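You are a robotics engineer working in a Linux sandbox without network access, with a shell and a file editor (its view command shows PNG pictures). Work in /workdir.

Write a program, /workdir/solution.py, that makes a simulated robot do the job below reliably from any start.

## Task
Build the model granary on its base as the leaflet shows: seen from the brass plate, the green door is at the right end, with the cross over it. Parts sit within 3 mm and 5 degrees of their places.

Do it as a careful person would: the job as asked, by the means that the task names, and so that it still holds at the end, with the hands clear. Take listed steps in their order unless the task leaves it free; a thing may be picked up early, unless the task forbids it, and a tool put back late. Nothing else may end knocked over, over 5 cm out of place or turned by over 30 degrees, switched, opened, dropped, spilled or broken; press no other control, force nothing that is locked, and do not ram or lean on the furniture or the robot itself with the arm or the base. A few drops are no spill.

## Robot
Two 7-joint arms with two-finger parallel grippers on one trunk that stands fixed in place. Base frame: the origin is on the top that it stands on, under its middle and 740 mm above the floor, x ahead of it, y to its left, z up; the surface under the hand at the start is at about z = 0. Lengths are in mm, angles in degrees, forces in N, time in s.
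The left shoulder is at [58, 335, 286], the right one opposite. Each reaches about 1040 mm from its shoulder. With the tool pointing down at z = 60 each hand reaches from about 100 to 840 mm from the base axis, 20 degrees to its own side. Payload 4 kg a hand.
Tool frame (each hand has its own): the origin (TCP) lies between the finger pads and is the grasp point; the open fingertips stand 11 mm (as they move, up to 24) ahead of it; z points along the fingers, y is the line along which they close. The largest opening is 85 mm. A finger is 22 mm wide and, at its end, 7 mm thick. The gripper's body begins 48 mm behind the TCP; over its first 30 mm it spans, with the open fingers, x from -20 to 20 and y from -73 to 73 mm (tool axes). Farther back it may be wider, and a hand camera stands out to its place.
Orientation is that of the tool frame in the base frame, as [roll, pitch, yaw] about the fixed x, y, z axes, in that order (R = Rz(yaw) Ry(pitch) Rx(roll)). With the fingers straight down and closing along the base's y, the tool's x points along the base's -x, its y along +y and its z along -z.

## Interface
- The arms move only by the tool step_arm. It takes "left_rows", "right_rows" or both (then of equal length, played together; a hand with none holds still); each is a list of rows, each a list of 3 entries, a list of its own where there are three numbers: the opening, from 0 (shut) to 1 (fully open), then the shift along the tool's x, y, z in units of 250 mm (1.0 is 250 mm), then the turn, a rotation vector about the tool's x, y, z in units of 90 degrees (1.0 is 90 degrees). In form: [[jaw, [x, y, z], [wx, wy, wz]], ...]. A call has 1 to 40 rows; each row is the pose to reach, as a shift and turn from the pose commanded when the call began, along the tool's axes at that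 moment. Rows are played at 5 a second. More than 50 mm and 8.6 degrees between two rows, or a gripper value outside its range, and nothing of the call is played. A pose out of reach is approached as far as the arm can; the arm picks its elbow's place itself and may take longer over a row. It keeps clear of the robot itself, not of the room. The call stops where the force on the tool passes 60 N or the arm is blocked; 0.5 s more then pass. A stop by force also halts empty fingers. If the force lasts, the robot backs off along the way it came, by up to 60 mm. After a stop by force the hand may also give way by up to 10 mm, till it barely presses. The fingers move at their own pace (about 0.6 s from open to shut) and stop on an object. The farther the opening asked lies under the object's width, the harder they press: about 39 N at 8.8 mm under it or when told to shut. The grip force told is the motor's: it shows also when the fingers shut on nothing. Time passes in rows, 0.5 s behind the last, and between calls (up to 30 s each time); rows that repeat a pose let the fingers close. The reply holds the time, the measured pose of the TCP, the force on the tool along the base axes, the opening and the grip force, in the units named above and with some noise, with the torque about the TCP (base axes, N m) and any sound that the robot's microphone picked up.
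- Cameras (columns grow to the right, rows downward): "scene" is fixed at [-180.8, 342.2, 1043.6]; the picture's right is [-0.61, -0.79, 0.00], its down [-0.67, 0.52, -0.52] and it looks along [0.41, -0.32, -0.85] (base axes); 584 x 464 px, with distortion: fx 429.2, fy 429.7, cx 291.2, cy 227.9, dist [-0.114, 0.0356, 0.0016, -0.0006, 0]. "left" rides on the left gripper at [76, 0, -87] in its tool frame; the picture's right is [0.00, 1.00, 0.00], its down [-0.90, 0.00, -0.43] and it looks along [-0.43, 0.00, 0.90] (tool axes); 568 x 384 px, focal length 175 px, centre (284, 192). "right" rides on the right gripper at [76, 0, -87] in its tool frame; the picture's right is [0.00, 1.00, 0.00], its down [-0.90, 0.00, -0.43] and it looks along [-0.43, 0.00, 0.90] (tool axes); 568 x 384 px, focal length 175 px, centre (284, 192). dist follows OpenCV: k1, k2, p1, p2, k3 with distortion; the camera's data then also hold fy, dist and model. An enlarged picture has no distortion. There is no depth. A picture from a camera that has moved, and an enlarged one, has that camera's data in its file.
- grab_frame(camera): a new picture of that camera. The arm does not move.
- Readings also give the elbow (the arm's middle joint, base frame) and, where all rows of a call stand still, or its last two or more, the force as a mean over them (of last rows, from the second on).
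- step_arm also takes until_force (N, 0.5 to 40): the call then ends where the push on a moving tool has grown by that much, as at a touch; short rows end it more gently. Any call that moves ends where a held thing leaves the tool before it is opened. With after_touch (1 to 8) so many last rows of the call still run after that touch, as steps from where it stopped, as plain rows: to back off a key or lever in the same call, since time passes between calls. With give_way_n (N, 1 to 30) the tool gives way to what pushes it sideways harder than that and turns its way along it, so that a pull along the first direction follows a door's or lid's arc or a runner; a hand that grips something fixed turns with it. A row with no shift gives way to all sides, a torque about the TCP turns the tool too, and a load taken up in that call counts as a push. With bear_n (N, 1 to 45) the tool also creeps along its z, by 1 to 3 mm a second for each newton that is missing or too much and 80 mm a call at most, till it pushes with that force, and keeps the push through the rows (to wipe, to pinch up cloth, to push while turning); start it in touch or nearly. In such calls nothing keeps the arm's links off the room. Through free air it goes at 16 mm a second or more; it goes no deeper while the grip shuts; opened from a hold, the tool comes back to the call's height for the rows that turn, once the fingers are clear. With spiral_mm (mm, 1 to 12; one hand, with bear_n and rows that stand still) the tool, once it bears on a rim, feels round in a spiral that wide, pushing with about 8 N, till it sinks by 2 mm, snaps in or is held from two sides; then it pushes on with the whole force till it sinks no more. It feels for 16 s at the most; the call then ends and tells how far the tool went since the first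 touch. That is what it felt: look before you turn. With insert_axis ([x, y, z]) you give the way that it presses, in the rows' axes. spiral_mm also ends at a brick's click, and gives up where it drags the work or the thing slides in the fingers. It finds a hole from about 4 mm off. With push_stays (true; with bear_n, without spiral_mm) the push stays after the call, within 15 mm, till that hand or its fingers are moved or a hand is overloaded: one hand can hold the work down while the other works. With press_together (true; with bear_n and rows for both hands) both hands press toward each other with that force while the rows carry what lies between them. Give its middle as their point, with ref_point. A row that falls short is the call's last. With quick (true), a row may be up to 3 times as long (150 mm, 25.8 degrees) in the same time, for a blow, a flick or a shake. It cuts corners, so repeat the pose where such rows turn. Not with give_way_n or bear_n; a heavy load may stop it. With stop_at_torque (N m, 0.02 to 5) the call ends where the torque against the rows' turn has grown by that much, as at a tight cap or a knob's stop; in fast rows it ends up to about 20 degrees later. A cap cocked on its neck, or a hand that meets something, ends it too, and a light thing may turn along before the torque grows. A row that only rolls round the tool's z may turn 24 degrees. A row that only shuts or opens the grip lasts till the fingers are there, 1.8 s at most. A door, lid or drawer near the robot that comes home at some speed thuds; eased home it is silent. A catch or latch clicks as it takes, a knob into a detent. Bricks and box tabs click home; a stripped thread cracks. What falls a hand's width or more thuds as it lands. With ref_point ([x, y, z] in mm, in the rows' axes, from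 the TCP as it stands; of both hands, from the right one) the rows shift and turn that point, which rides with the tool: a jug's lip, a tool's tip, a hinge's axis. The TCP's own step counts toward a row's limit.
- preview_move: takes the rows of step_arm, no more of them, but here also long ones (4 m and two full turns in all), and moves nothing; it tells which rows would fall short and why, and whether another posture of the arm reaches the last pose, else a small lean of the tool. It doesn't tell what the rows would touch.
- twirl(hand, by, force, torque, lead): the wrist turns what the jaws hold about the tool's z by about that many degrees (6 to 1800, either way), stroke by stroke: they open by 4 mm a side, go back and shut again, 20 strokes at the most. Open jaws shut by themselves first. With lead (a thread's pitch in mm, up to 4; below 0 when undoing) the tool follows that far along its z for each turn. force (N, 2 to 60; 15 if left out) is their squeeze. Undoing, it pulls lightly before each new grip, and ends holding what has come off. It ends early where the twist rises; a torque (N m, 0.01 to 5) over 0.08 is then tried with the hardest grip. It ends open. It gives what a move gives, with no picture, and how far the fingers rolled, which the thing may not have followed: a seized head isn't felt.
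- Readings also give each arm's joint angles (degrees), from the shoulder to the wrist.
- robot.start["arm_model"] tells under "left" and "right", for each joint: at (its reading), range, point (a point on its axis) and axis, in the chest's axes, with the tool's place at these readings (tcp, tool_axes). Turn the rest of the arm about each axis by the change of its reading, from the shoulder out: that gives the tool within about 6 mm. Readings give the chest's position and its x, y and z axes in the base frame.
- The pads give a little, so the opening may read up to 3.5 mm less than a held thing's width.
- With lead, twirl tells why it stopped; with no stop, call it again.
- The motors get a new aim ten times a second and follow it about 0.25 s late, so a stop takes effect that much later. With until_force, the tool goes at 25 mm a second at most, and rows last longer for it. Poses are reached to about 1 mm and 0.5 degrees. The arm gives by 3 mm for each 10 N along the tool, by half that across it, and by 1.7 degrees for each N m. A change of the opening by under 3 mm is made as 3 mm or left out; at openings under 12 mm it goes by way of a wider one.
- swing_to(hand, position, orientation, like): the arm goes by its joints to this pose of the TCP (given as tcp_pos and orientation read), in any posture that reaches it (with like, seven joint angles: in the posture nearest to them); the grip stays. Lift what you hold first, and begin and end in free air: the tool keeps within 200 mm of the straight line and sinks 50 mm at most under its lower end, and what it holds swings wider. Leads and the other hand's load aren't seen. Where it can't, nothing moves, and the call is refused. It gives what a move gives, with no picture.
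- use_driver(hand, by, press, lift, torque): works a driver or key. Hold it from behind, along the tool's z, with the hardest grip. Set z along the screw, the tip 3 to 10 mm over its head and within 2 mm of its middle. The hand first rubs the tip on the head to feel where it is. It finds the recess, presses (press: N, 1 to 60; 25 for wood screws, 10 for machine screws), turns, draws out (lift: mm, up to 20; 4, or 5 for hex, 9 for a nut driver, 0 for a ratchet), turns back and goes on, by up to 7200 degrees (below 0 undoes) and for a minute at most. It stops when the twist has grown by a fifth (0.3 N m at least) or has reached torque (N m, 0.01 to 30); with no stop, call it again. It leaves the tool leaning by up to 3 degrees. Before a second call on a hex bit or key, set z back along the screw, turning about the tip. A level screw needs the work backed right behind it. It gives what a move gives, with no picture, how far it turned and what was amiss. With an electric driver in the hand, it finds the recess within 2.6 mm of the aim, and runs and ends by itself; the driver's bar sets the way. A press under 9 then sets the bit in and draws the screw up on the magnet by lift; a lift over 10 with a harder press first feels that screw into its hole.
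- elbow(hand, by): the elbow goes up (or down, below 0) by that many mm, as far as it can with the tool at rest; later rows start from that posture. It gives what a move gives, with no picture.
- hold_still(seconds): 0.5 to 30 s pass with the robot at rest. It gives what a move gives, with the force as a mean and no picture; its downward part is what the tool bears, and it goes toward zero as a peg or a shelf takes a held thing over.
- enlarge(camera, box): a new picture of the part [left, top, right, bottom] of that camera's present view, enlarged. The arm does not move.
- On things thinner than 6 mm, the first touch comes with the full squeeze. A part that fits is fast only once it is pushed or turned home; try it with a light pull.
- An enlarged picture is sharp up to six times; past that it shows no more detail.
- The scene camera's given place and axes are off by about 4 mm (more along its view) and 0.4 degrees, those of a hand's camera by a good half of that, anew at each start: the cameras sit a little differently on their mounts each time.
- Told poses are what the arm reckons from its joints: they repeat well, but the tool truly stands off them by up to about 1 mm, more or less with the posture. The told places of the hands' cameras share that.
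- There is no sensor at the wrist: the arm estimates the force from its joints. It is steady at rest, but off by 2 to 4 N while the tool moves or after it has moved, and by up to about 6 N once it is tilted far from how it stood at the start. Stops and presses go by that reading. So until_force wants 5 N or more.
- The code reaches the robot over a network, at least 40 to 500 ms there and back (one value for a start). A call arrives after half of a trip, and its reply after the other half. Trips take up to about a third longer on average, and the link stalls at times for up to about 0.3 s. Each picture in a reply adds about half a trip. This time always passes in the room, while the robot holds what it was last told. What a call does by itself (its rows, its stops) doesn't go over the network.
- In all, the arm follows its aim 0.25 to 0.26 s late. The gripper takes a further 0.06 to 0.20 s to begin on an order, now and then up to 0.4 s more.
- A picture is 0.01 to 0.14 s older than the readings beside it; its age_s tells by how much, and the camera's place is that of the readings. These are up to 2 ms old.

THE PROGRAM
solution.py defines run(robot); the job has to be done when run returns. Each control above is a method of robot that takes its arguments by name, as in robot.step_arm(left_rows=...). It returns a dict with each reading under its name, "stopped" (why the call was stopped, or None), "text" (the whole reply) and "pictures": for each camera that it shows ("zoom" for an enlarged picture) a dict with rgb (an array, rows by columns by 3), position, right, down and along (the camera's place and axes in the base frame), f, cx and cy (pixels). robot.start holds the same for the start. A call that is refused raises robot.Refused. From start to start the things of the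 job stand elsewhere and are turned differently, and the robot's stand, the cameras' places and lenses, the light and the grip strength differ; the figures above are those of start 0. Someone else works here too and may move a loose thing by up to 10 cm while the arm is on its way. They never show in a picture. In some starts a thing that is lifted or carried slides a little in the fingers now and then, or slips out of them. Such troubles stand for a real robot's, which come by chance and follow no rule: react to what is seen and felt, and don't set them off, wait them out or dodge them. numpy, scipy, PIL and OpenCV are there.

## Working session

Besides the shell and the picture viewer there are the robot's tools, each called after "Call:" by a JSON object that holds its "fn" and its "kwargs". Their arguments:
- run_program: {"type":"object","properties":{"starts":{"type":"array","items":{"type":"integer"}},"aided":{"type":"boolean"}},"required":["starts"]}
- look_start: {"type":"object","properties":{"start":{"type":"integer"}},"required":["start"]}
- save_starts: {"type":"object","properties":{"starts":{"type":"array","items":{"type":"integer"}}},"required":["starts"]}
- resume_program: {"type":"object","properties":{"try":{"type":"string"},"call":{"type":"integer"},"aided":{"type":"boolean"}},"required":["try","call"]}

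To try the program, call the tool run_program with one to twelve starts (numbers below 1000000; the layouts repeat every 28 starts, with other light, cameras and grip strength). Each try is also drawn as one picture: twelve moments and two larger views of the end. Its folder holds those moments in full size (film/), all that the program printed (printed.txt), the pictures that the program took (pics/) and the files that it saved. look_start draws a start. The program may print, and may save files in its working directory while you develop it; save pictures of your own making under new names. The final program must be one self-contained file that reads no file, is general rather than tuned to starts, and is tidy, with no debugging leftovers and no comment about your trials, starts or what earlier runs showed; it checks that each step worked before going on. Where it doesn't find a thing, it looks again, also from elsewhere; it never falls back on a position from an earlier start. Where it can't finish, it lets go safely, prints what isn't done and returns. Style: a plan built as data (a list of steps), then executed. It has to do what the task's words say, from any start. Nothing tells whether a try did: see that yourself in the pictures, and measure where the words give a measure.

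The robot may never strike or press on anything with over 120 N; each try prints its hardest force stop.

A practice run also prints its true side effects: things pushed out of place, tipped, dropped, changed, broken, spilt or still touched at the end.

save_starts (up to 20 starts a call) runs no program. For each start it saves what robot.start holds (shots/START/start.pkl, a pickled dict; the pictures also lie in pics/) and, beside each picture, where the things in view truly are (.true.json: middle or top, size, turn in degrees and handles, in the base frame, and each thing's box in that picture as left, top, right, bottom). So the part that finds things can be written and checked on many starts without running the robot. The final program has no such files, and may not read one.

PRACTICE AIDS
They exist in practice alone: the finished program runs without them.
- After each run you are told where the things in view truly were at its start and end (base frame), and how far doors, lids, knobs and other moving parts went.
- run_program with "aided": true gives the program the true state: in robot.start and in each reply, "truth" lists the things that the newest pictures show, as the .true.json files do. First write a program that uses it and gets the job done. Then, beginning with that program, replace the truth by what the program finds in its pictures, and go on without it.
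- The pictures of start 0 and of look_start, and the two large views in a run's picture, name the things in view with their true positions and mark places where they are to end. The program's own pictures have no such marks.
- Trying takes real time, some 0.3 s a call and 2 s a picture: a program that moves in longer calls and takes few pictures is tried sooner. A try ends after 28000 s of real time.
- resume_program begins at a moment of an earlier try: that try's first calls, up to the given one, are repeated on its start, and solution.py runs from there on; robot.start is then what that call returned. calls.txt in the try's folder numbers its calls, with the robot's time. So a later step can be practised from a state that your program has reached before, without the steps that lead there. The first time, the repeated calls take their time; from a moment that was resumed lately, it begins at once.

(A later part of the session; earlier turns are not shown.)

```bash
cd /workdir && cat src/h_cell.py; cat devlog.py e10.py inj.py lg.sh
```

```text
# ---------------------------------------------------------------- the table with both arms over it

LARGE = (LEAFLET, BASE, ROOF, FLOOR, WALL_RACK, TRAY, GABLE_RACK)
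STANDS = (BASE, WALL_RACK, TRAY, GABLE_RACK)
SMALL = (PILLAR,) * 6 + (CAPSTONE,) * 6 + (CROSS, PINNACLE)
SURVEY_HEIGHT = 335.0

Obstacles = namedtuple("Obstacles", "bodies cloud tall")


def explore(start, end, free):
    """Chains of polar poses from one to another, found by growing trees of free moves from both until they meet."""
    dice, scale = np.random.default_rng(0), np.array([1.0, 7.0, 1.0, 5.0, 5.0, 1.5])
    low = np.minimum(np.minimum(start, end) - [30, 25, 0, 15, 15, 30], [220, 180, 400, 0, 0, 0])
    high = np.maximum(np.maximum(start, end) + [30, 25, 60, 15, 15, 30], [450, -180, 380, 0, 0, 0])

    def grow(tree, goal):
        chain = tree[np.linalg.norm(([one[-1] for one in tree] - goal) * scale, axis=1).argmin()]
        for via in np.linspace(chain[-1], goal, 2 + int(np.linalg.norm((goal - chain[-1]) * scale) / 45.0))[1:]:
            if not free(chain[-1], via):
                break
            chain = chain + [via]
            tree.append(chain)
        return chain

    trees = [[start]], [[end]]
    for k in range(400):
        one = grow(trees[k % 2], dice.uniform(low, high))
        other = grow(trees[1 - k % 2], one[-1])
        if np.allclose(one[-1], other[-1]):
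            chain, vias = (one + other[::-1])[::(-1) ** k], [start]
            while len(chain) > 1:
                chain = chain[next((far for far in range(len(chain) - 1, 1, -1) if free(chain[0], chain[far])), 1):]
                vias.append(chain[0])
            yield vias
            trees = [[start]], [[end]]


class Cell:
    """Knows where things are, and moves the arms between them."""

    def __init__(self, robot):
        self.arms = [Arm(robot, name) for name in ("left", "right")]
        self.things, self.tried = [], []
        self.corners = table_outline([View(picture) for picture in robot.start["pictures"].values()])
        self.top = Body(Shape([np.array([[x, y, z] for x, y in self.corners for z in (-1.0, 0.0)])]), np.eye(4))
        middles = (self.corners + np.roll(self.corners, 1, 0)) / 2
        self.outward = unit(middles - self.corners.mean(0))
        self.rims = (middles * self.outward).sum(1)
        half_widths = np.linalg.norm(middles - self.corners.mean(0), axis=1)
        self.long_sides = half_widths < half_widths.mean()
        self.set_bounds(self.long_sides & (self.rims > 200.0))

    def set_bounds(self, walls):
        """Keep the arms inside those of the table's edges where a wall may stand, and near its ends."""
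        self.bounds = self.rims + np.where(walls, -25.0, np.where(self.long_sides, 400.0, 55.0))
        self.rests = {}
        for arm in self.arms:
            poses = [arm.cartesian([290.0, arm.side * azimuth, 350.0, 0.0, 0.0, 0.0]) for azimuth in range(70, -31, -10)]
            self.rests[arm] = next((pose for pose in poses if self.within_bounds(carry(pose, gripper(OPENING)[1].corners), 15.0)), poses[-1])

    def within_bounds(self, points, margin=0.0):
        return (points[..., :2] @ self.outward.T + margin < self.bounds).all()

    def on_table(self, points, margin=0.0):
        return (points[..., :2] @ self.outward.T + margin < self.rims).all(-1)

    def other(self, arm):
        return self.arms[1 - self.arms.index(arm)]

    def bodies(self, *without):
        return [Body(MAST, np.eye(4))] + [thing.body for thing in self.things if thing not in without and not thing.lost]

    def obstacles(self, arm, *without, now=False, added=()):
        """What an arm must keep off, the other one being at rest or where it is now."""
        other = self.other(arm)
        rest = self.rests[other]
        idle = [other.links(rest, other.postures([rest])[1][0]), Body(gripper(OPENING)[1], rest), Body(CAMERA_CASE, rest)]
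        bodies = [*self.bodies(arm.load, *without), *added, *(other.bodies() if now or other.waits else idle), Body(arm.column, np.eye(4))]
        cloud = np.vstack([carry(pose, shape.skin(5.0 if shape.radius < 160 else 14.0)) for shape, pose in bodies])
        return Obstacles(bodies, cloud[cloud[:, 2] > 1.0], [body for body in bodies[:-1] if body.shape.radius > 160])

    def room(self, arm, pose, hand, obstacles, enough):
        """How near the hand comes to the obstacles, up to enough; below zero if the arm cannot be there."""
        (strain,), (elbow,) = arm.postures([pose])
        forearm = np.linspace(elbow, carry(pose, -WRIST * UP), 5)
        hand = hand + [Body(CAMERA_CASE, pose)]
        corners = np.vstack([carry(body.pose, body.shape.corners) for body in hand])
        if not (np.isfinite(strain) and self.within_bounds(corners) and self.within_bounds(forearm, 40.0)):
            return -1.0
        if clearance(forearm, obstacles.tall, 70.0) < 70.0 or min(lowest(hand[1]), lowest(hand[-1])) < 6.0:
            return -1.0
        low, high = corners.min(0) - enough, corners.max(0) + enough
        cloud = obstacles.cloud[obstacles.cloud[:, 2] > low[2]]
        least = clearance(cloud[((cloud > low) & (cloud < high)).all(1)], hand, enough)
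        return clearance(corners, obstacles.bodies, least) if 0.0 < least < min(enough, 8.0) else least

    def detours(self, arm, start, end):
        """Polar poses to pass on the way: up, in towards the shoulder, round it, out and down; the plainest first."""
        far, top = max(start[0], end[0]), max(start[2], end[2])
        ways = itertools.product((0.0, 35.0, 70.0, 120.0, 180.0, 260.0), [far] + [radius for radius in (520.0, 400.0, 290.0) if radius < far])
        for lift, radius in sorted(ways, key=lambda way: way[0] + 1.2 * (far - way[1])):
            high = [arm.raised(polar, top + lift) for polar in (start, end)]
            yield [start, high[0], *(np.array([min(polar[0], radius), *polar[1:]]) for polar in high), high[1], end]

    def routes(self, arm, goal):
        """Free ways to a pose, as lists of poses; plain ones that keep well clear of everything come first."""
        start, end = arm.polar_now(), arm.polar(goal)
        obstacles = self.obstacles(arm, now=True)

        @functools.cache
        def room(*polar):
            pose = arm.cartesian(polar)
            hand = arm.hand(pose, arm.width)
            return min(*map(lowest, hand), self.room(arm, pose, hand, obstacles, 22.0))

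        def free(a, b):
            poses = arm.arc(a, b, 1.0 if margin > 20.0 else 2.0)
            for polar in (arm.polar(pose).round(3) for pose in poses[len(poses) // 2::-1] + poses[len(poses) // 2:]):
                needs = [room(*one) - 3.0 + 0.06 * max(apart(arm.cartesian(one), arm.cartesian(polar))[0] - 60.0, 0.0) for one in (start, end)]
                if room(*polar) < min(margin, *needs):
                    return False
            return True

        for margin, plain in ((22.0, True), (12.0, True), (16.0, False), (9.0, False)):
            for vias in self.detours(arm, start, end) if plain else explore(start, end, free):
                if all(itertools.starmap(free, itertools.pairwise(vias))):
                    legs = itertools.starmap(arm.arc, itertools.pairwise(vias))
                    yield [pose for leg in legs for pose in leg + leg[-1:]][:-1]

    def pass_along(self, arm, path):
        """Follow a path stretch by stretch, keeping the elbow from straying; tells whether it got to the end."""
        obstacles = self.obstacles(arm, now=True)
        for start in range(0, len(path), 12):
            if arm.follow(path[start:start + 12]):
                return False
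            if abs(arm.joints[2]) > 35.0 and self.room(arm, arm.aim, arm.hand(arm.aim, arm.width), obstacles, 30.0) >= 30.0:
                arm.untwist()
        return True

    def follow_route(self, arm, goal, onward):
        """Take the first route that the robot can follow, also on to the onward poses; tells whether it got there."""
        for path in itertools.islice(self.routes(arm, goal), 8):
            if not path or arm.can_follow(path[::-max(2, len(path) // 18)][::-1] + onward):
                if self.pass_along(arm, path):
                    return True
                arm.move(shift(z=30.0) @ arm.aim)
                break
        return False

    def give_way(self, arm):
        """Take the other arm out of this one's way, unless it is holding something out to it."""
        if not self.other(arm).waits:
            self.park(self.other(arm))

    def travel(self, arm, goal, *onward):
        self.give_way(arm)
        if not self.follow_route(arm, goal, list(onward)):
            if next(self.routes(arm, goal), None) is not None:
                self.park(arm)
            if not self.follow_route(arm, goal, list(onward)):
                arm.shunned.append(goal)
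                raise Trouble(f"the {arm.name} arm finds no way to {goal[:3, 3].round()}")

    def at_rest(self, arm):
        return max(apart(arm.aim, self.rests[arm])) < 5.0

    def park(self, arm):
        if not (self.at_rest(arm) or any(self.follow_route(arm, self.rests[arm], []) for _ in range(2))):
            raise Trouble(f"the {arm.name} arm finds no way back")

    def stations(self, points, count):
        """Arms and poses, clear above everything, from which the points are all seen from several sides; untried ones if they will do."""
        choices = []
        for arm in self.arms:
            obstacles = self.obstacles(arm)
            rings = ((270.0, 12.0), (300.0, -5.0), (430.0, 0.0), (580.0, 0.0), (760.0, -25.0))
            for (radius, lean), azimuth, spin in itertools.product(rings, range(-75, 106, 20), (0.0, -80.0, 80.0)):
                pose = arm.cartesian([radius, arm.side * azimuth, SURVEY_HEIGHT, 0.0, lean, spin])
                if pose[1, 3] * arm.side > -60.0 and pose[0, 3] > 0.0:
                    view = arm.view_from(pose)
                    pixels, steepness = view.project(points), -unit(points - view.eye)[:, 2]
                    seen = view.shows(pixels, 25) & (pixels[:, 1] < 205)
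                    if seen.any() and self.room(arm, pose, view.screens, obstacles, 30.0) >= 30.0:
                        seen &= ~hidden(view.eye, points, obstacles.tall + [Body(arm.column, np.eye(4))])
                        choices.append((arm, pose, seen * np.clip((steepness - 0.5) / 0.25, 0, 1), view.eye))
        sights, eyes = np.array([choice[2] for choice in choices]), np.reshape([choice[3] for choice in choices], (-1, 3))
        chosen, covered = [], np.zeros(len(points))
        fresh = np.clip(cdist(eyes, [np.zeros(3), *self.tried]).min(1) / 100.0, 0.2, 1)
        for _ in range(min(count, len(choices))):
            best = np.argmax(fresh * (sights @ 0.5 ** covered))
            chosen.append(choices[best][:2])
            self.tried.append(eyes[best])
            covered += sights[best]
            fresh *= np.clip(np.linalg.norm(eyes - eyes[best], axis=1) / 160.0, 0, 1)
        return chosen

    def look_round(self, points, count):
        """Wide pictures of the points from several stations, as lists by arm."""
        views = {arm: [] for arm in self.arms}
        stations = self.stations(points, count)
        while stations:
            def effort(k):
                arm, pose = stations[k]
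                change = (arm.polar(pose) - arm.polar_now()) * [1.0, 8.0, 1.0, 5.0, 5.0, 5.0]
                return np.linalg.norm(change) + 5000.0 * self.at_rest(arm)

            arm, pose = stations.pop(min(range(len(stations)), key=effort))
            try:
                self.travel(arm, pose)
            except Trouble:
                continue
            for half, shown in zip(([0, 20, 284, 212], [284, 20, 568, 212]), (np.less, np.greater)):
                if shown(arm.view_from(pose).project(points)[:, 0], 284).any():
                    views[arm].append(self.screened(arm, arm.enlarge(half)))
        return views

    def spots(self, spacing):
        """Points all over that part of the table which the arms reach."""
        points = Grid(self.corners.min(0), self.corners.max(0), spacing).points.reshape(-1, 2)
        points = np.column_stack([points, np.zeros(len(points))])
        nearest = np.min([np.linalg.norm(points[:, :2] - arm.shoulder[:2], axis=1) for arm in self.arms], axis=0)
        return points[self.on_table(points, 20.0) & (nearest < 1040.0) & (nearest > 60.0) & (points[:, 0] > -40.0)]

    def screened(self, arm, view):
        """One arm's view, knowing where both arms may be in its way."""
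        view.screens += arm.bodies()[:1] + self.other(arm).bodies()
        return view

    def first_survey(self):
        """Look over the whole table with both hands; returns each arm's views."""
        for arm in self.arms:
            start = arm.polar_now()
            high = arm.raised(start, max(start[2], SURVEY_HEIGHT))
            arm.follow(arm.arc(start, high) + arm.arc(high, high * [1, 1, 1, 0, 0, 0]))
            arm.untwist()
        return self.look_round(self.spots(40.0), 15)

    def forget_all(self):
        """Begin with the whole kit, none of it found yet."""
        self.things = [Thing(kind, np.eye(4)) for kind in LARGE + SMALL]
        for carrier in list(self.things):
            for kind, place in carrier.kind.cargo:
                self.things.append(Thing(kind, place))
                self.things[-1].carrier = carrier
            self.mark(carrier, lost=True)

    def riders(self, thing):
        return [rider for rider in self.things if rider.carrier is thing]

    def mark(self, thing, lost):
        for one in [thing] + self.riders(thing):
            one.lost = lost

    def identify(self, views, kinds, least):
        """Note where the views show lost things of the given kinds."""
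        wanted = [thing for thing in self.things if thing.lost and thing.carrier is None and thing.kind in kinds]
        known = self.bodies() + [Body(arm.column, np.eye(4)) for arm in self.arms]
        for found in recognise([thing.kind for thing in wanted], views, known, self.top, least) if wanted else ():
            thing = next(thing for thing in wanted if thing.lost and thing.kind is found.kind)
            reversed_ = (thing.kind is BASE or thing.kind.cargo) and apart(found.pose, thing.pose)[1] > 90.0
            self.relocate(thing, found.pose @ turn(z=180.0 if reversed_ else 0.0))
            self.mark(thing, lost=False)

    def of_kind(self, kind):
        return [thing for thing in self.things if thing.kind is kind and not thing.lost]

    def identify_all(self, views, small=True):
        for kind in LARGE:
            self.identify(views, [kind], 0.12)
        for least in (0.5, 0.42, 0.34, 0.26, 0.15) * small:
            self.identify(views, SMALL, least)

    def take_stock(self, by_arm):
        """Calibrate the hand cameras on the large things, then find everything."""
        views = sum(by_arm.values(), [])
        for arm, own in by_arm.items():
            arm.tint = table_tint(own)
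            for view in own:
< truncated lines 280-295 >
...nd(np.clip(contrast - 0.18, -0.2, 0.2) * min(pixels, 200.0))
            if np.ptp(votes) > 8.0:
                return choices[np.argmax(votes)]
            ahead = np.vstack([carry(pose, panel.outer + 40.0 * panel.normal) for _, pose in choices])
            views = views + sum(self.look_round(ahead, 5).values(), [])
        raise Trouble(f"the {panel.name} is not to be seen")

    def orient(self, views):
        """Tell the base's front by its plate, the door gable by its door, and the wall's side by the leaflet."""
        for leaflet in self.of_kind(LEAFLET):
            nearness = np.where(self.long_sides, self.rims - self.outward @ leaflet.pose[:2, 3], np.inf)
            self.set_bounds(nearness == nearness.min())
        if not (self.of_kind(BASE) and self.of_kind(GABLE_RACK)):
            raise Trouble("the base or the gables are not to be found")
        base, pose = self.with_panel(BRASS_PLATE, [(base, base.pose @ turn(z=yaw)) for base in self.of_kind(BASE) for yaw in (0, 180)], views)
        base.pose, base.place = pose, np.eye(4)
        gable, _ = self.with_panel(GREEN_DOOR, [(gable, gable.pose) for gable in self.of_kind(PLAIN_GABLE)], views)
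        gable.kind, gable.shape = DOOR_GABLE, DOOR_GABLE.shape

    def relocate(self, thing, pose):
        """Note a thing's new pose; whatever it carries goes with it."""
        for rider in self.riders(thing):
            rider.pose = pose @ inverse(thing.pose) @ rider.pose
        thing.pose = pose

    def review(self, views, things):
        """Count as lost those of the things that the views should show plainly and do not."""
        loads = [arm.load for arm in self.arms]
        for thing in things:
            if not (thing.lost or thing in loads):
                found = fit(thing.body, views, self.bodies(thing, *loads), None, freedom((2, 2, 1, 0, 0, 1)))
                if found.count > 25 and found.support < 0.25:
                    self.mark(thing, lost=True)

    def hunt_for(self, part, views, radius):
        """Note where the views show a lost part, however it lies."""
        things = [thing for thing in self.things if not thing.lost and thing.kind is not LEAFLET]
        pose = hunt(part, views, things, self.bodies(*things), self.top, radius + part.shape.radius)
        if pose is not None:
            part.pose, part.lost = part.kind.settled(pose), False

    def search(self, thing):
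        """Look for a lost thing, first round where it was and then farther off.  A built part counts as there unless it is seen elsewhere."""
        self.mark(thing, lost=True)
        stands = [one for one in self.things if one.kind in STANDS]
        parts = [one for one in self.things if one.kind not in STANDS + (LEAFLET,)]
        spots, last = self.spots(30.0), carry(thing.pose, thing.shape.centre)
        for radius, count in ((110.0, 4), (110.0, 5), (250.0, 7), (np.inf, 15))[0 if thing.pose[:2, 3].any() else -1:]:
            near = spots[np.linalg.norm(spots[:, :2] - last[:2], axis=1) < radius + thing.shape.radius]
            views = sum(self.look_round(np.vstack([near, *[last] * 10]), count).values(), [])
            self.review(views, stands)
            for kind in STANDS:
                self.identify(views, [kind], 0.12)
            self.review(views, parts)
            for part in sorted((part for part in parts if part.lost), key=lambda part: part is not thing):
                if views and apart(part.pose, thing.pose)[0] - 250.0 < radius < np.inf:
                    self.hunt_for(part, views, radius)
                if part.place is not None:
                    part.lost = False
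                elif not (part.carrier and part.carrier.lost):
                    part.carrier = None
            if count > 4:
                self.identify_all(views)
            if not thing.lost:
                return self.tried.clear()
        raise Trouble(f"the {thing.kind.name} is nowhere to be seen")




# ---- dev only
import pickle, time, sys, os, traceback, base64, zlib
np.set_printoptions(precision=2, suppress=True, linewidth=200)
KINDS = {k.name: k for k in list(globals().values()) if isinstance(k, Kind)}
SHAPES = {id(k.shape): k.name for k in KINDS.values()}
ARMS, CALLS, NOW, SAVE, TRUTH = [], [0], [0.0], [True], []
_print, SUMMARY = print, []
def log(*a):
    with open('log.txt', 'a') as f: _print('[%d %.0fs]' % (CALLS[0], NOW[0]), *a, file=f)
def print(*a):
    log('PRINT', *a); SUMMARY.append('%d:' % CALLS[0] + ' '.join(map(str, a)).replace('the ', '')[:60])
class Spy:
    def __init__(s, r):
        s.r, s.start, s.Refused = r, r.start, r.Refused
    def __getattr__(s, n):
        def call(**k):
            CALLS[0] += 1
            rep = getattr(s.r, n)(**k)
            NOW[0] = rep.get('time', NOW[0])
            if rep.get('stopped') or 'sound' in rep.get('text', ''):
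                log('  ', n, 'STOP', (rep.get('stopped') or '')[:110], [l for l in rep['text'].split('\n') if 'sound' in l])
            if k.get('bear_n'): log('   BEAR', {a: b for a, b in rep.items() if not a.startswith(('left_', 'right_', 'chest')) and a not in ('text', 'pictures', 'truth', 'time')})
            if n == 'preview_move' and any('short' in a for a in rep): log('   preview', rep['text'][:260].replace('\n', ' | '))
            with open('replies.txt', 'a') as f: _print('#%d' % CALLS[0], n, {a: (len(b) if a.endswith('rows') else b) for a, b in k.items()}, rep.get('text'), file=f)
            s.last = rep
            for t in rep.get('truth') or ():
                if 'centre' in t: TRUTH.append((CALLS[0], t))
            return rep
        return call
def viewdict(v):
    return dict(jpg=cv2.imencode('.png', v.rgb)[1], pose=v.told, focus=v.focus, centre=v.centre, mount=inverse(v.told) @ v.pose, tint=v.tint, **getattr(v, 'extra', {}))
_enlarge = Arm.enlarge
def enlarge(self, box_):
    before = self.pose
    v = _enlarge(self, box_)
    v.extra = dict(hand=self.name, tool=self.pose, width=self.width, arms=[(a.pose, a.elbow, a.width) for a in ARMS], n=CALLS[0],
                   load=self.load and (self.load.kind.name, self.held), before=before)
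    if SAVE[0]:
        os.makedirs('views', exist_ok=True); pickle.dump(viewdict(v), open('views/%04d.pkl' % CALLS[0], 'wb'))
    return v
Arm.enlarge = enlarge
_init = Arm.__init__
def init(self, *a):
    _init(self, *a); ARMS.append(self)
Arm.__init__ = init
FITS = []
_fit = fit
def fit(body, views, others, wide, fine):
    f = _fit(body, views, others, wide, fine)
    if len(views) <= 3 and sys._getframe(1).f_code.co_name not in ('recognise', 'review', 'hunt'):
        FITS.append(dict(kind=SHAPES.get(id(body.shape)), prior=body.pose, pose=f.pose, views=[v.extra['n'] for v in views], wide=wide, fine=fine, support=f.support,
                         others=[(SHAPES[id(b.shape)], b.pose) for b in others if id(b.shape) in SHAPES], who=sys._getframe(1).f_code.co_name, screens=[len(v.screens) for v in views]))
        log('   fit#%d' % (len(FITS) - 1), FITS[-1]['who'], FITS[-1]['kind'], 'moved', offset(body.pose, f.pose), 'su %.2f n %d' % (f.support, f.count))
        pickle.dump(FITS, open('fits.pkl', 'wb'))
    return f
def wrap_method(cls, name, before=None, after=None):
    old = getattr(cls, name)
    def new(self, *a, **k):
        if before: before(self, *a, **k)
        r = old(self, *a, **k)
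        if after: after(self, r, *a, **k)
        return r
    setattr(cls, name, new)
def tilt_of(p): return np.degrees(np.arccos(np.clip(-p[2, 2], -1, 1)))
wrap_method(Hands, 'take_hold', lambda s, part, h: log(' pick', part.kind.name, part.pose[:3, 3], h.arm.name, 'cost %.1f tilt %.0f width %.1f rise %.0f' % (h.cost, tilt_of(h.tool), h.grasp.width, h.site.rise), 'exit', h.exit))
wrap_method(Hands, 'set_down', lambda s, part, h: log(' set_down', part.kind.name, h.site.pose[:3, 3], 'up', h.site.pose[:3, 2], 'cost %.1f tilt %.0f' % (h.cost, tilt_of(h.tool))))
wrap_method(Hands, 'hand_over', lambda s, part, g, t: log(' hand_over', part.kind.name, g.arm.name, g.tool[:3, 3], g.tool[:3, 2], t.tool[:3, 2]))
wrap_method(Hands, 'slide', lambda s, rack, leg: log(' slide', rack.kind.name, offset(rack.pose, leg.put.site.pose)), lambda s, r, rack, leg: log(' slid, left', offset(rack.pose, leg.put.site.pose)))
wrap_method(Builder, 'clear_way', None, lambda s, r, part: log(' clear_way', part.kind.name, [t.kind.name for t in s.cell.things if t.unwanted]))
wrap_method(Hands, 'descend', None, lambda s, r, arm, tool, step, *a: log('   descend short %.1f' % r, 'err', offset(tool, arm.pose), 'F', arm.force))
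wrap_method(Arm, 'set_jaw', None, lambda s, r, w: log('   jaw %.1f -> %.1f %.0fN' % (w, s.width, s.squeeze), 'F', s.force) if s.squeeze > 5 else None)
wrap_method(Builder, 'seat', None, lambda s, r, part, hold, step: log(' placed', step.name, 'off', offset(s.site(step).pose, part.pose), 'in base', (inverse(s.built['base'].pose) @ part.pose)[:3, 3]))
wrap_method(Arm, 'home_in', None, lambda s, r, goal, *a: log('   home_in err', offset(goal, s.pose)))
wrap_method(Arm, 'watch_load', lambda s, stopped: log('   SLIP', s.load.kind.name, 'at', (s.pose @ s.held)[:3, 3], 'width %.1f' % s.width) if s.load and (s.width < s.grasp.width - 4 or 'left the tool' in (stopped or '')) else None)
wrap_method(Cell, 'search', lambda s, t: log(' search', t.kind.name, t.pose[:3, 3]), lambda s, r, t: log(' found', t.kind.name, t.pose[:3, 3], 'up', t.pose[:3, 2], 'lost', [t.kind.name for t in s.things if t.lost]))
for m in ('put', 'make_room'): wrap_method(Builder, m, lambda s, step: (keep(s, step.name), log('STEP', step.name)))
wrap_method(Builder, 'recover', lambda s, thing: keep(s, 'recover'))
def snapshot(b):
    T = b.cell.things
    ix = lambda t: None if t is None else T.index(t)
    return dict(calls=CALLS[0], done=b.done, things=[(t.kind.name, t.pose, t.place, ix(t.carrier)) for t in T], lost=[t.lost for t in T], more=[{k: v for k, v in t.__dict__.items() if k not in ('kind', 'shape', 'carrier')} for t in T], built={n: ix(t) for n, t in b.built.items()},
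                cell={k: getattr(b.cell, k) for k in ('corners', 'bounds')}, rests=[b.cell.rests[a] for a in b.cell.arms],
                arms=[dict({k: v for k, v in a.__dict__.items() if k not in ('robot', 'column', 'load', 'grasp')}, load=ix(a.load), grasp=a.grasp and tuple(a.grasp)) for a in b.cell.arms])
def restore(robot, start, S):
    robot.start = start
    b = Builder(robot); c = b.cell
    c.things = [Thing(KINDS[n], p) for n, p, _, _ in S['things']]
    for t, (_, _, place, k) in zip(c.things, S['things']): t.place, t.carrier = place, None if k is None else c.things[k]
    [setattr(t, 'lost', l) or setattr(t, 'sunk', 12.0 * bool(t.carrier)) for t, l in zip(c.things, S['lost'])]; [t.__dict__.update(d) for t, d in zip(c.things, S.get('more', ()))]; b.built = {n: c.things[k] for n, k in S['built'].items()}
    c.__dict__.update(S['cell']); c.rests = dict(zip(c.arms, S['rests']))
    for a, d in zip(c.arms, S['arms']):
        a.__dict__.update(d); a.load = None if d['load'] is None else c.things[d['load']]; a.grasp = d['grasp'] and Grasp(*d['grasp'])
    CALLS[0] = S['calls']; b.done = S.get('done', next((k for k, st in enumerate(PLAN) if isinstance(st, Put) and st.name not in b.built), len(PLAN)))
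    return b
def keep(b, name):
    if name == 'end': pickle.dump(TRUTH, open('truth.pkl', 'wb'))
    os.makedirs('states', exist_ok=True); pickle.dump(snapshot(b), open('states/%04d_%s.pkl' % (CALLS[0], name.replace(' ', '_')), 'wb'))
wrap_method(Builder, 'centre', lambda s, step: (keep(s, step.name), log('STEP', step.name)), lambda s, r, step: log(' centred', [offset(s.built['base'].pose @ s.built[n].place, s.built[n].pose) for n in step.group[:1]]))
wrap_method(Arm, 'untwist', lambda s: log('   untwist', s.name, s.joints.round()), lambda s, r: log('        ->', s.joints.round()))
_run = run
def run(robot):
    robot=Spy(robot); pickle.dump(robot.start,open('start.pkl','wb')); B=[]
    wrap_method(Builder,'survey',lambda b,s: B.append(b),lambda b,r,s: log('missing',[t.kind.name for t in b.cell.things if t.lost],[offset(np.eye(4),a.mount) for a in b.cell.arms]))
    try: _run(robot)
    except Exception: print('CRASH'); log(traceback.format_exc())
    keep(B[0],'end'); _print('built',len(B[0].built)-1,'t %.0f'%NOW[0],' | '.join(dict.fromkeys(s.replace('slipped out of fingers','slip') for s in SUMMARY))[-600:])

# ---- dev only: forced drops
import random, hashlib
CHANCE = dict(pillar=.1, capstone=.12, floor=.4, wall=.4, roof=.4, cross=.5, pinnacle=.5, **{'door gable': .4, 'plain gable': .4})
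class Dropper:
    def __init__(s, r):
        s.r, s.start, s.Refused, s.left = r, r.start, r.Refused, {}
        s.dice = random.Random(hashlib.md5(r.start['pictures']['scene']['rgb'][::50, ::50].tobytes()).hexdigest()); s.done = set()
        def picked(h, r_, part, hold):
            s.left[hold.arm.name] = None
            if id(part) not in s.done and s.dice.random() < CHANCE[part.kind.name]: s.left[hold.arm.name] = s.dice.uniform(5, 420)
            s.done.add(id(part))
        wrap_method(Hands, 'pick', None, picked)
    def __getattr__(s, n): return getattr(s.r, n)
    def step_arm(s, **k):
        for arm in ARMS:
            rows = k.get(arm.name + '_rows')
            if rows and arm.load and s.left.get(arm.name) and len(k) == 1:
                way = np.cumsum(np.linalg.norm(np.diff([[0, 0, 0]] + [r[1] for r in rows], axis=0), axis=1)) * 250
                if way[-1] < s.left[arm.name]: s.left[arm.name] -= way[-1]; continue
                n = int(np.searchsorted(way, s.left[arm.name])); s.left[arm.name] = None; wide = min(1, (arm.width + 7) / 85)
                rows = rows[:n + 2]; log('   FORCED DROP')
                s.r.step_arm(**{arm.name + '_rows': rows[:n] + [[wide, *r[1:]] for r in rows[n:] + rows[-1:]]}); CALLS[0] += 1
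                rep = s.r.step_arm(**{arm.name + '_rows': [[rows[0][0], [0, 0, 0], [0, 0, 0]]]})
                if rep[arm.name + '_gripper_width'] < arm.width - 3: rep['stopped'] = 'the held thing left the tool'
                else: rep['stopped'] = 'caught again'
                return rep
        return s.r.step_arm(**k)
_plain = run
def run(robot): _plain(Dropper(robot))
#!/bin/sh
# lg.sh RUN from to
awk -v a=$2 -v b=$3 '{n=substr($1,2)+0} n>=a&&n<=b' runs/$1/log.txt | grep -v untwist | grep -v -- '-> \[' | grep -v STEP | python3 -c "
import sys,re
L=[re.sub(r'\s+',' ',l).strip() for l in sys.stdin]; out=[]
for l in L:
    l=re.sub(r'the force on the tool changed by.*','touch',l); l=re.sub(r'^\[(\d+) \d+s\]',r'\1',l); l=re.sub(r'(?<!su )(-?\d+\.\d*)',lambda m:'%g'%(round(float(m.group(1)),1)+0),l).replace('[ ','[').replace(' ]',']').replace('sight_whole','load').replace('fitted','load').replace('slid_down','load').replace('swung','load').replace(' moved','')
    if ' load ' in l and out and ' load ' in out[-1] and l.split()[0]==out[-1].split()[0]: out[-1]+=' '+re.search(r'su 0(\S+)',l).group(1)
    else: out.append(l[:140])
print('\n'.join(out))"
```

```bash
cd /workdir && ./lg.sh 034_start1 1020 1075 | cut -c1-150; cat src/c_parts.py
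```

```text
1028 fit#13 measure door gable [0.6 1.2 -1.1 0 0 0.2] su 0.71 n 227
1028 fit#14 measure plain gable [0.8 0.2 -0.8 0 0 -0.2] su 0.58 n 144
1030 fit#15 load wall [-0.3 0 1.1 0 0 0.2] su 0.76 n 208 .73 .79
1031 home_in err [0.5 0.2 -0.5 0.1 0.1 0.3]
1032 descend short 0 err [0.4 -0.1 1 0.3 0 0.2] F [-0.6 0.4 2.5]
1034 fit#18 load wall [-0.4 0 -0.2 0 0 0] su 0.75 n 211 .78 .81
1035 step_arm STOP stopped in row 14 (left hand): touch
1035 descend short 37.2 err [1 -1.7 37.2 0.9 -0.3 -0.4] F [0 0.8 1.8]
1037 fit#21 load wall [-0.7 0.1 -6.2 0 0 0.1] su 0.57 n 209 .68 .79
1038 PRINT back wall: the wall does not go in
1044 fit#24 measure door gable [-0.1 -0.4 -1 0 0 -0.1] su 0.65 n 208
1044 fit#25 measure plain gable [-0.4 0.7 -0.2 0 0 0.1] su 0.66 n 91
1046 fit#26 load wall [-0.1 0 0.3 0 0 -0.1] su 0.82 n 194 .83 .86
1048 home_in err [0.4 -0.5 0 0.2 0.2 0.3]
1049 descend short 0 err [-0.3 0.2 -0.4 0.2 0.3 0.4] F [-0.8 1 -0.5]
1051 fit#29 load wall [-0.1 0 1.9 0 0 0] su 0.83 n 196 .81 .83
1052 descend short 0 err [0.3 -0.3 2.1 -0.7 0.2 0.2] F [-0.7 3 3.6]
1058 fit#32 measure wall [-0.5 -1.1 1.2 -0.2 -0.1 0.2] su 0.87 n 234
1058 fit#33 measure wall [-0.1 -0.1 0.4 0.2 0 0.4] su 0.81 n 230
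1058 PRINT back wall: the wall sits askew
1058 pick wall [252.6 -186.2 92.7] right cost 0 tilt 1 width 5.9 rise 0 exit [0 0 1]
1071 fit#34 measure wall [0.2 5 -1.1 0 0 0.1] su 0.74 n 188
1071 fit#35 measure wall [0.3 -3.2 -0.8 0 0 0.1] su 0.73 n 248
1071 fit#36 measure wall [0.3 -4 -0.9 0 0 0.1] su 0.77 n 188
1075 home_in err [-0.5 0.3 -0.2 0.3 -0.2 0.2]
# ---------------------------------------------------------------- the kit

# Fingers that close along one of a thing's axes, their tips so deep past a point of it and so far to the side.
Grip = namedtuple("Grip", "point axis width depths cost asides", defaults=[0.0, (0, -4, 4, -7.5, 7.5)])
Grasp = namedtuple("Grasp", "tool width cost")
CLOSING = {"x": turn(z=-90) @ DOWN, "y": DOWN, "z": turn(x=90) @ DOWN, "x+y": turn(z=-45) @ DOWN, "x-y": turn(z=45) @ DOWN}
GAP = 13.0


class Kind:
    """A sort of thing: its shape and paint, how many turns about z look alike, where fingers can take it,
    how else it may rest, at what angles it may lean, what it carries at the start, and any flips that leave it as it was."""

    def __init__(self, name, shape, paint, turns, grips=(), rests=(), leans=(), cargo=(), flips=()):
        self.name, self.shape, self.paint, self.turns, self.grips, self.cargo = name, shape, paint, turns, grips, cargo
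        self.small = shape.radius < 50.0
        self.regrasp = 8.0 if turns > 2 else 20.0 if self.small else 1000.0
        self.symmetries = np.array([turn(z=360.0 * k / turns) @ flip for flip in (np.eye(4), *flips) for k in range(turns)])
        attitudes = (np.eye(4), *rests, *(turn(y=angle) for angle in leans))
        self.attitudes = [shift(z=-carry(attitude, shape.corners)[:, 2].min()) @ attitude for attitude in attitudes]
        self.rests = self.attitudes[:1 + len(rests)]

    def settled(self, pose):
        """The pose at rest on the table, or else on some level top, if a pose is very nearly that."""
        middle = carry(pose, self.shape.centre)
        for rest, symmetry in itertools.product(self.rests, self.symmetries):
            up = pose[:3, :3] @ (rest @ symmetry)[2, :3]
            level = shift(*middle) @ turn(*np.degrees(np.cross(up, UP))) @ shift(*-middle) @ pose
            for choice, slack in ((shift(z=-lowest(Body(self.shape, level))) @ level, 4.0), (level, 1.5)):
                if up[2] > 0.98 and np.abs(carry(choice - pose, self.shape.corners)).max() < slack:
                    return choice
        return pose

    def loaded_skin(self, spacing):
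        return np.vstack([self.shape.skin(spacing)] + [carry(place, part.shape.skin(spacing)) for part, place in self.cargo])

    def grasps(self):
        """Tool poses in the thing's frame: each grip, from either side, tilted about the line of closing."""
        skin, found = self.loaded_skin(1.5 if self.small else 3.0), []
        for grip in self.grips:
            sides = (0, 180) if self.turns == 1 or grip.axis == "z" else (0,)
            for side, tilt, depth, aside in itertools.product(sides, range(-170, 181, 10), grip.depths, grip.asides):
                tips = shift(*grip.point) @ CLOSING[grip.axis] @ turn(z=side) @ turn(y=tilt) @ shift(aside, 0.0, depth)
                x, y, z = carry(inverse(tips), skin).T
                width = 2 * np.abs(y[(np.abs(x) < 12.5) & (z < 1.5) & (z > -39.0) & (np.abs(y) < grip.width / 2 + GAP)]).max()
                if width < grip.width + 2.0:
                    tool = tips @ shift(z=-fingertip(width))
                    hand = [Body(gripper(width)[1], tool)] + [Body(shape, tool) for shape in (*gripper(width + GAP), CAMERA_CASE)]
                    if clearance(skin, hand, 1.5) >= 1.5:
                        found.append(Grasp(tool, width, grip.cost + (aside / 6) ** 2 + 0.7 * grip.depths.index(depth)))
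        return found


def gable_shape(panels):
    slope = 28.0 / 47.0
    inner = [(-34.5, 0), (34.5, 0), (34.5, 94 - 34.5 * slope), (0, 94), (-34.5, 94 - 34.5 * slope)]
    rib = box((-8, -2.7), (41.75, 47), (0, 66.5))
    pieces = [slab((-2.7, 8), [(-47, 0), (47, 0), (47, 66), (0, 94), (-47, 66)]), slab((-8, -2.7), inner),
              rib, mirrored(rib, 1), box(9.4, 40, (-10, 0))]
    marks = [(np.array([[8.3, y, z] for y, z in ((left, low), (right, low), (right, high), (left, high))]), np.eye(3)[0])
             for left, right, low, high in panels]
    return Shape(pieces, marks)


def finial_shape(*top):
    return Shape([loft(oblong(5, 9, 0), box(8, 12, (1.5, 10.1))), box(16.1, 16.1, (10.1, 18.2)), *top])


SOCKETS = [(x, y) for x in (-78.0, 0.0, 78.0) for y in (-29.1, 29.1)]
ENDS = (103.8, -103.8)
ROOF_SLOPE = slab((-121.4, 121.4), [(0, 40.25), (60.2, 4.65), (58.1, 0), (0, 34.6)])
BALL = loft(*(circle(8.2 * np.cos(a), 50.2 + 4.1 * np.sin(a), sides=12) for a in np.radians(range(-75, 76, 30))))

BASE = Kind("base", Shape([box(270, 140, (0, 22)), box(70, (-70.5, -70), (4, 19))],
                          [(oblong(15, 15, 22, x, y), UP) for x, y in SOCKETS]), "grey", 1)
PILLAR = Kind("pillar", Shape([box(13.5, 13.5, (0, 10.6)), loft(oblong(23.1, 23.1, 10.6), oblong(17.3, 17.3, 56)),
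                               loft(circle(5.9, 56, sides=12), circle(5.9, 74, sides=12), circle(2.9, 77, sides=12))]),
              "grey", 4, [Grip((0, 0, 44), "x", 20.0, (14, 7)), Grip((0, 0, 24), "x", 22.0, (7,), 4.0, (0,))],
              [turn(y=93.65)], (72, 50, 115))
CAPSTONE = Kind("capstone", Shape([loft(circle(41.5, 0), circle(41.9, 7.55), circle(7.3, 10.5))], [(circle(7.3, 10.55, sides=12), UP)]),
                "grey", 24, [Grip((0, 0, 4.4), "x", 41.5, (3.2, 2.2, 1.2), 0.0, (0, -4, 4, -7, 7, -9, 9))], [turn(y=180)])
FLOOR = Kind("floor", Shape([box(232, 100, (0, 12)), box(47, 25, (12, 36.5))],
                            [(circle(8.2, 12, x, y, 12), UP) for x, y in SOCKETS] + [(oblong(10.4, 41, 12, x), UP) for x in ENDS]),
             "grey", 2, [Grip((0, 0, 24), "y", 25.0, (9, 5)), Grip((0, 0, 24), "x", 47.0, (9, 5), 0.4), Grip((0, 40, 6), "z", 12.0, (8,), 9.0, (0,))])
GABLE_GRIPS = [Grip((0, 0, 72), "x", 16.0, (14,)), Grip((0, 0, -6), "y", 40.0, (4, 2), 2.0, (0, -4, 4, -7, 7, -9, 9)),
               *(Grip((0, y, z), "x", 16.0, (12,), cost, (0,)) for y in (-22, 22) for z, cost in ((62, 0.6), (30, 2.0)))]
DOOR_GABLE = Kind("door gable", gable_shape([(-18, 18, 3.5, 59)]), "grey", 1, GABLE_GRIPS, [turn(y=90), turn(y=-90)])
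PLAIN_GABLE = Kind("plain gable", gable_shape([]), "grey", 1, GABLE_GRIPS, [turn(y=90), turn(y=-90)])
# The short edges at a wall's ends, repeated to count as much as the long ones.
WALL_ENDS = [(np.array([[x, -2.5, z], [x, 2.5, z]]), UP if z else -UP) for x in (-99.65, 99.65) for z in (0, 64.5)] * 7
WALL = Kind("wall", Shape([box(199.3, 5.92, (0, 64.5))], WALL_ENDS), "red", 2,
            [*(Grip((x, 0, 54), "y", 6.1, (14, 6), (x / 50) ** 2, (0,)) for x in (0, 35, -35, 70, -70, 88, -88)),
             *(Grip((x, 0, 32.25), "z", 64.5, (2, 1), 1.0, (0, -4, 4)) for x in (0, 45, 85))], [turn(x=90)], flips=[shift(z=64.5) @ turn(x=180)])
ROOF = Kind("roof", Shape([ROOF_SLOPE, mirrored(ROOF_SLOPE, 1), box(186.5, 13.8, (35, 51.2))]
                          + [box((x - 10.4, x + 10.4), 20.85, (35, 57.25)) for x in ENDS],
                          [(oblong(8.95, 12.9, 57.25, x), UP) for x in ENDS]), "red", 2, [Grip((0, 0, 45), "y", 13.8, (5, 3))])
CROSS = Kind("cross", finial_shape(box(7.9, 7.9, (18.2, 60)), box(7.9, 34, (40.1, 47))), "grey", 2,
             [Grip((0, 0, 44), "x", 7.9, (14, 4)), Grip((0, 0, 43.5), "y", 34.0, (9, 3), 0.4), Grip((0, 0, 14), "y", 16.1, (5, 2), 2.0)],
             [turn(y=95)], (72, 50))
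PINNACLE = Kind("pinnacle", finial_shape(loft(box(14.1, 14.1, (18.2, 27.2)), oblong(4.8, 4.8, 47)), BALL), "grey", 2,
                [*(Grip((0, 0, 18), axis, 16.1, (5, 2)) for axis in "xy"), *(Grip((0, 0, 15), axis, 22.8, (5,), 4.0, (0, -4, 4)) for axis in ("x+y", "x-y"))],
                [turn(y=97), turn(y=97) @ turn(z=90)], (72, 50))
GABLE_RACK = Kind("gable rack", Shape([box(210, 70, (0, 16.6))], [(oblong(9, 13, 16.6, x), UP) for x in (-82, 82)]), "wood", 2,
                  [Grip((x, 0, 10), "y", 70.0, (6, 2)) for x in (92, 75)], cargo=[(PLAIN_GABLE, turn(z=yaw) @ shift(28, 0, 16.6)) for yaw in (0, 180)])
WALL_RACK = Kind("wall rack", Shape([box(221.3, 70.6, (0, 16.4))]), "wood", 2,
                 [Grip((x, 20, 60.7), "y", 6.1, (14, 6), (x / 30) ** 2, (0,)) for x in (-70, -35, 0, 35, 70)], cargo=[(WALL, shift(0, y, 6.7)) for y in (-20, 20)])
TRAY = Kind("tray", Shape([box(149.5, 93, (0, 16.4))]), "wood", 2)
LEAFLET = Kind("leaflet", Shape([slab((-211, 211), [(-96, 0), (95, 0), (95, 4), (60, 262), (55, 264.5), (-96, 3)])]), "grey", 2, rests=[turn(z=180)])
MAST = Shape([loft(circle(96, 0, sides=12), circle(96, 100, sides=12)), box((-110, 84), 70, (98, 125)),
              loft(circle(46, 125, sides=8), circle(46, 700, -60, sides=8))])


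Panel = namedtuple("Panel", "name inner outer normal area hue")


def lattice(xs, ys, zs):
    return np.array(list(itertools.product(xs, ys, zs)), float)


BRASS_PLATE = Panel("brass plate", lattice(range(-28, 29, 8), [-70.6], (9, 11.5, 14)), lattice((-70, -60, -50, 50, 60, 70), [-70.6], (9, 11.5, 14)),
                    np.array([0.0, -1.0, 0.0]), 1050.0, np.array([1.0, 0.0, -1.0]))
GREEN_DOOR = Panel("green door", lattice([8.4], (-10, -4, 4, 10), range(12, 53, 8)), lattice([8.4], (-38, -30, 30, 38), range(12, 53, 8)),
                   np.array([1.0, 0.0, 0.0]), 2000.0, np.array([-1.0, 1.0, 0.0]))


class Thing:
    """One thing, where it was last seen.  A built part has a place on the base; an unwanted one is to be set aside."""

    def __init__(self, kind, pose):
        self.kind, self.shape, self.pose = kind, kind.shape, pose
        self.place = self.carrier = None
        self.lost = self.unwanted = self.shifted = False
        self.refusals = 0

    @property
    def body(self):
        return Body(self.shape, self.pose)
```

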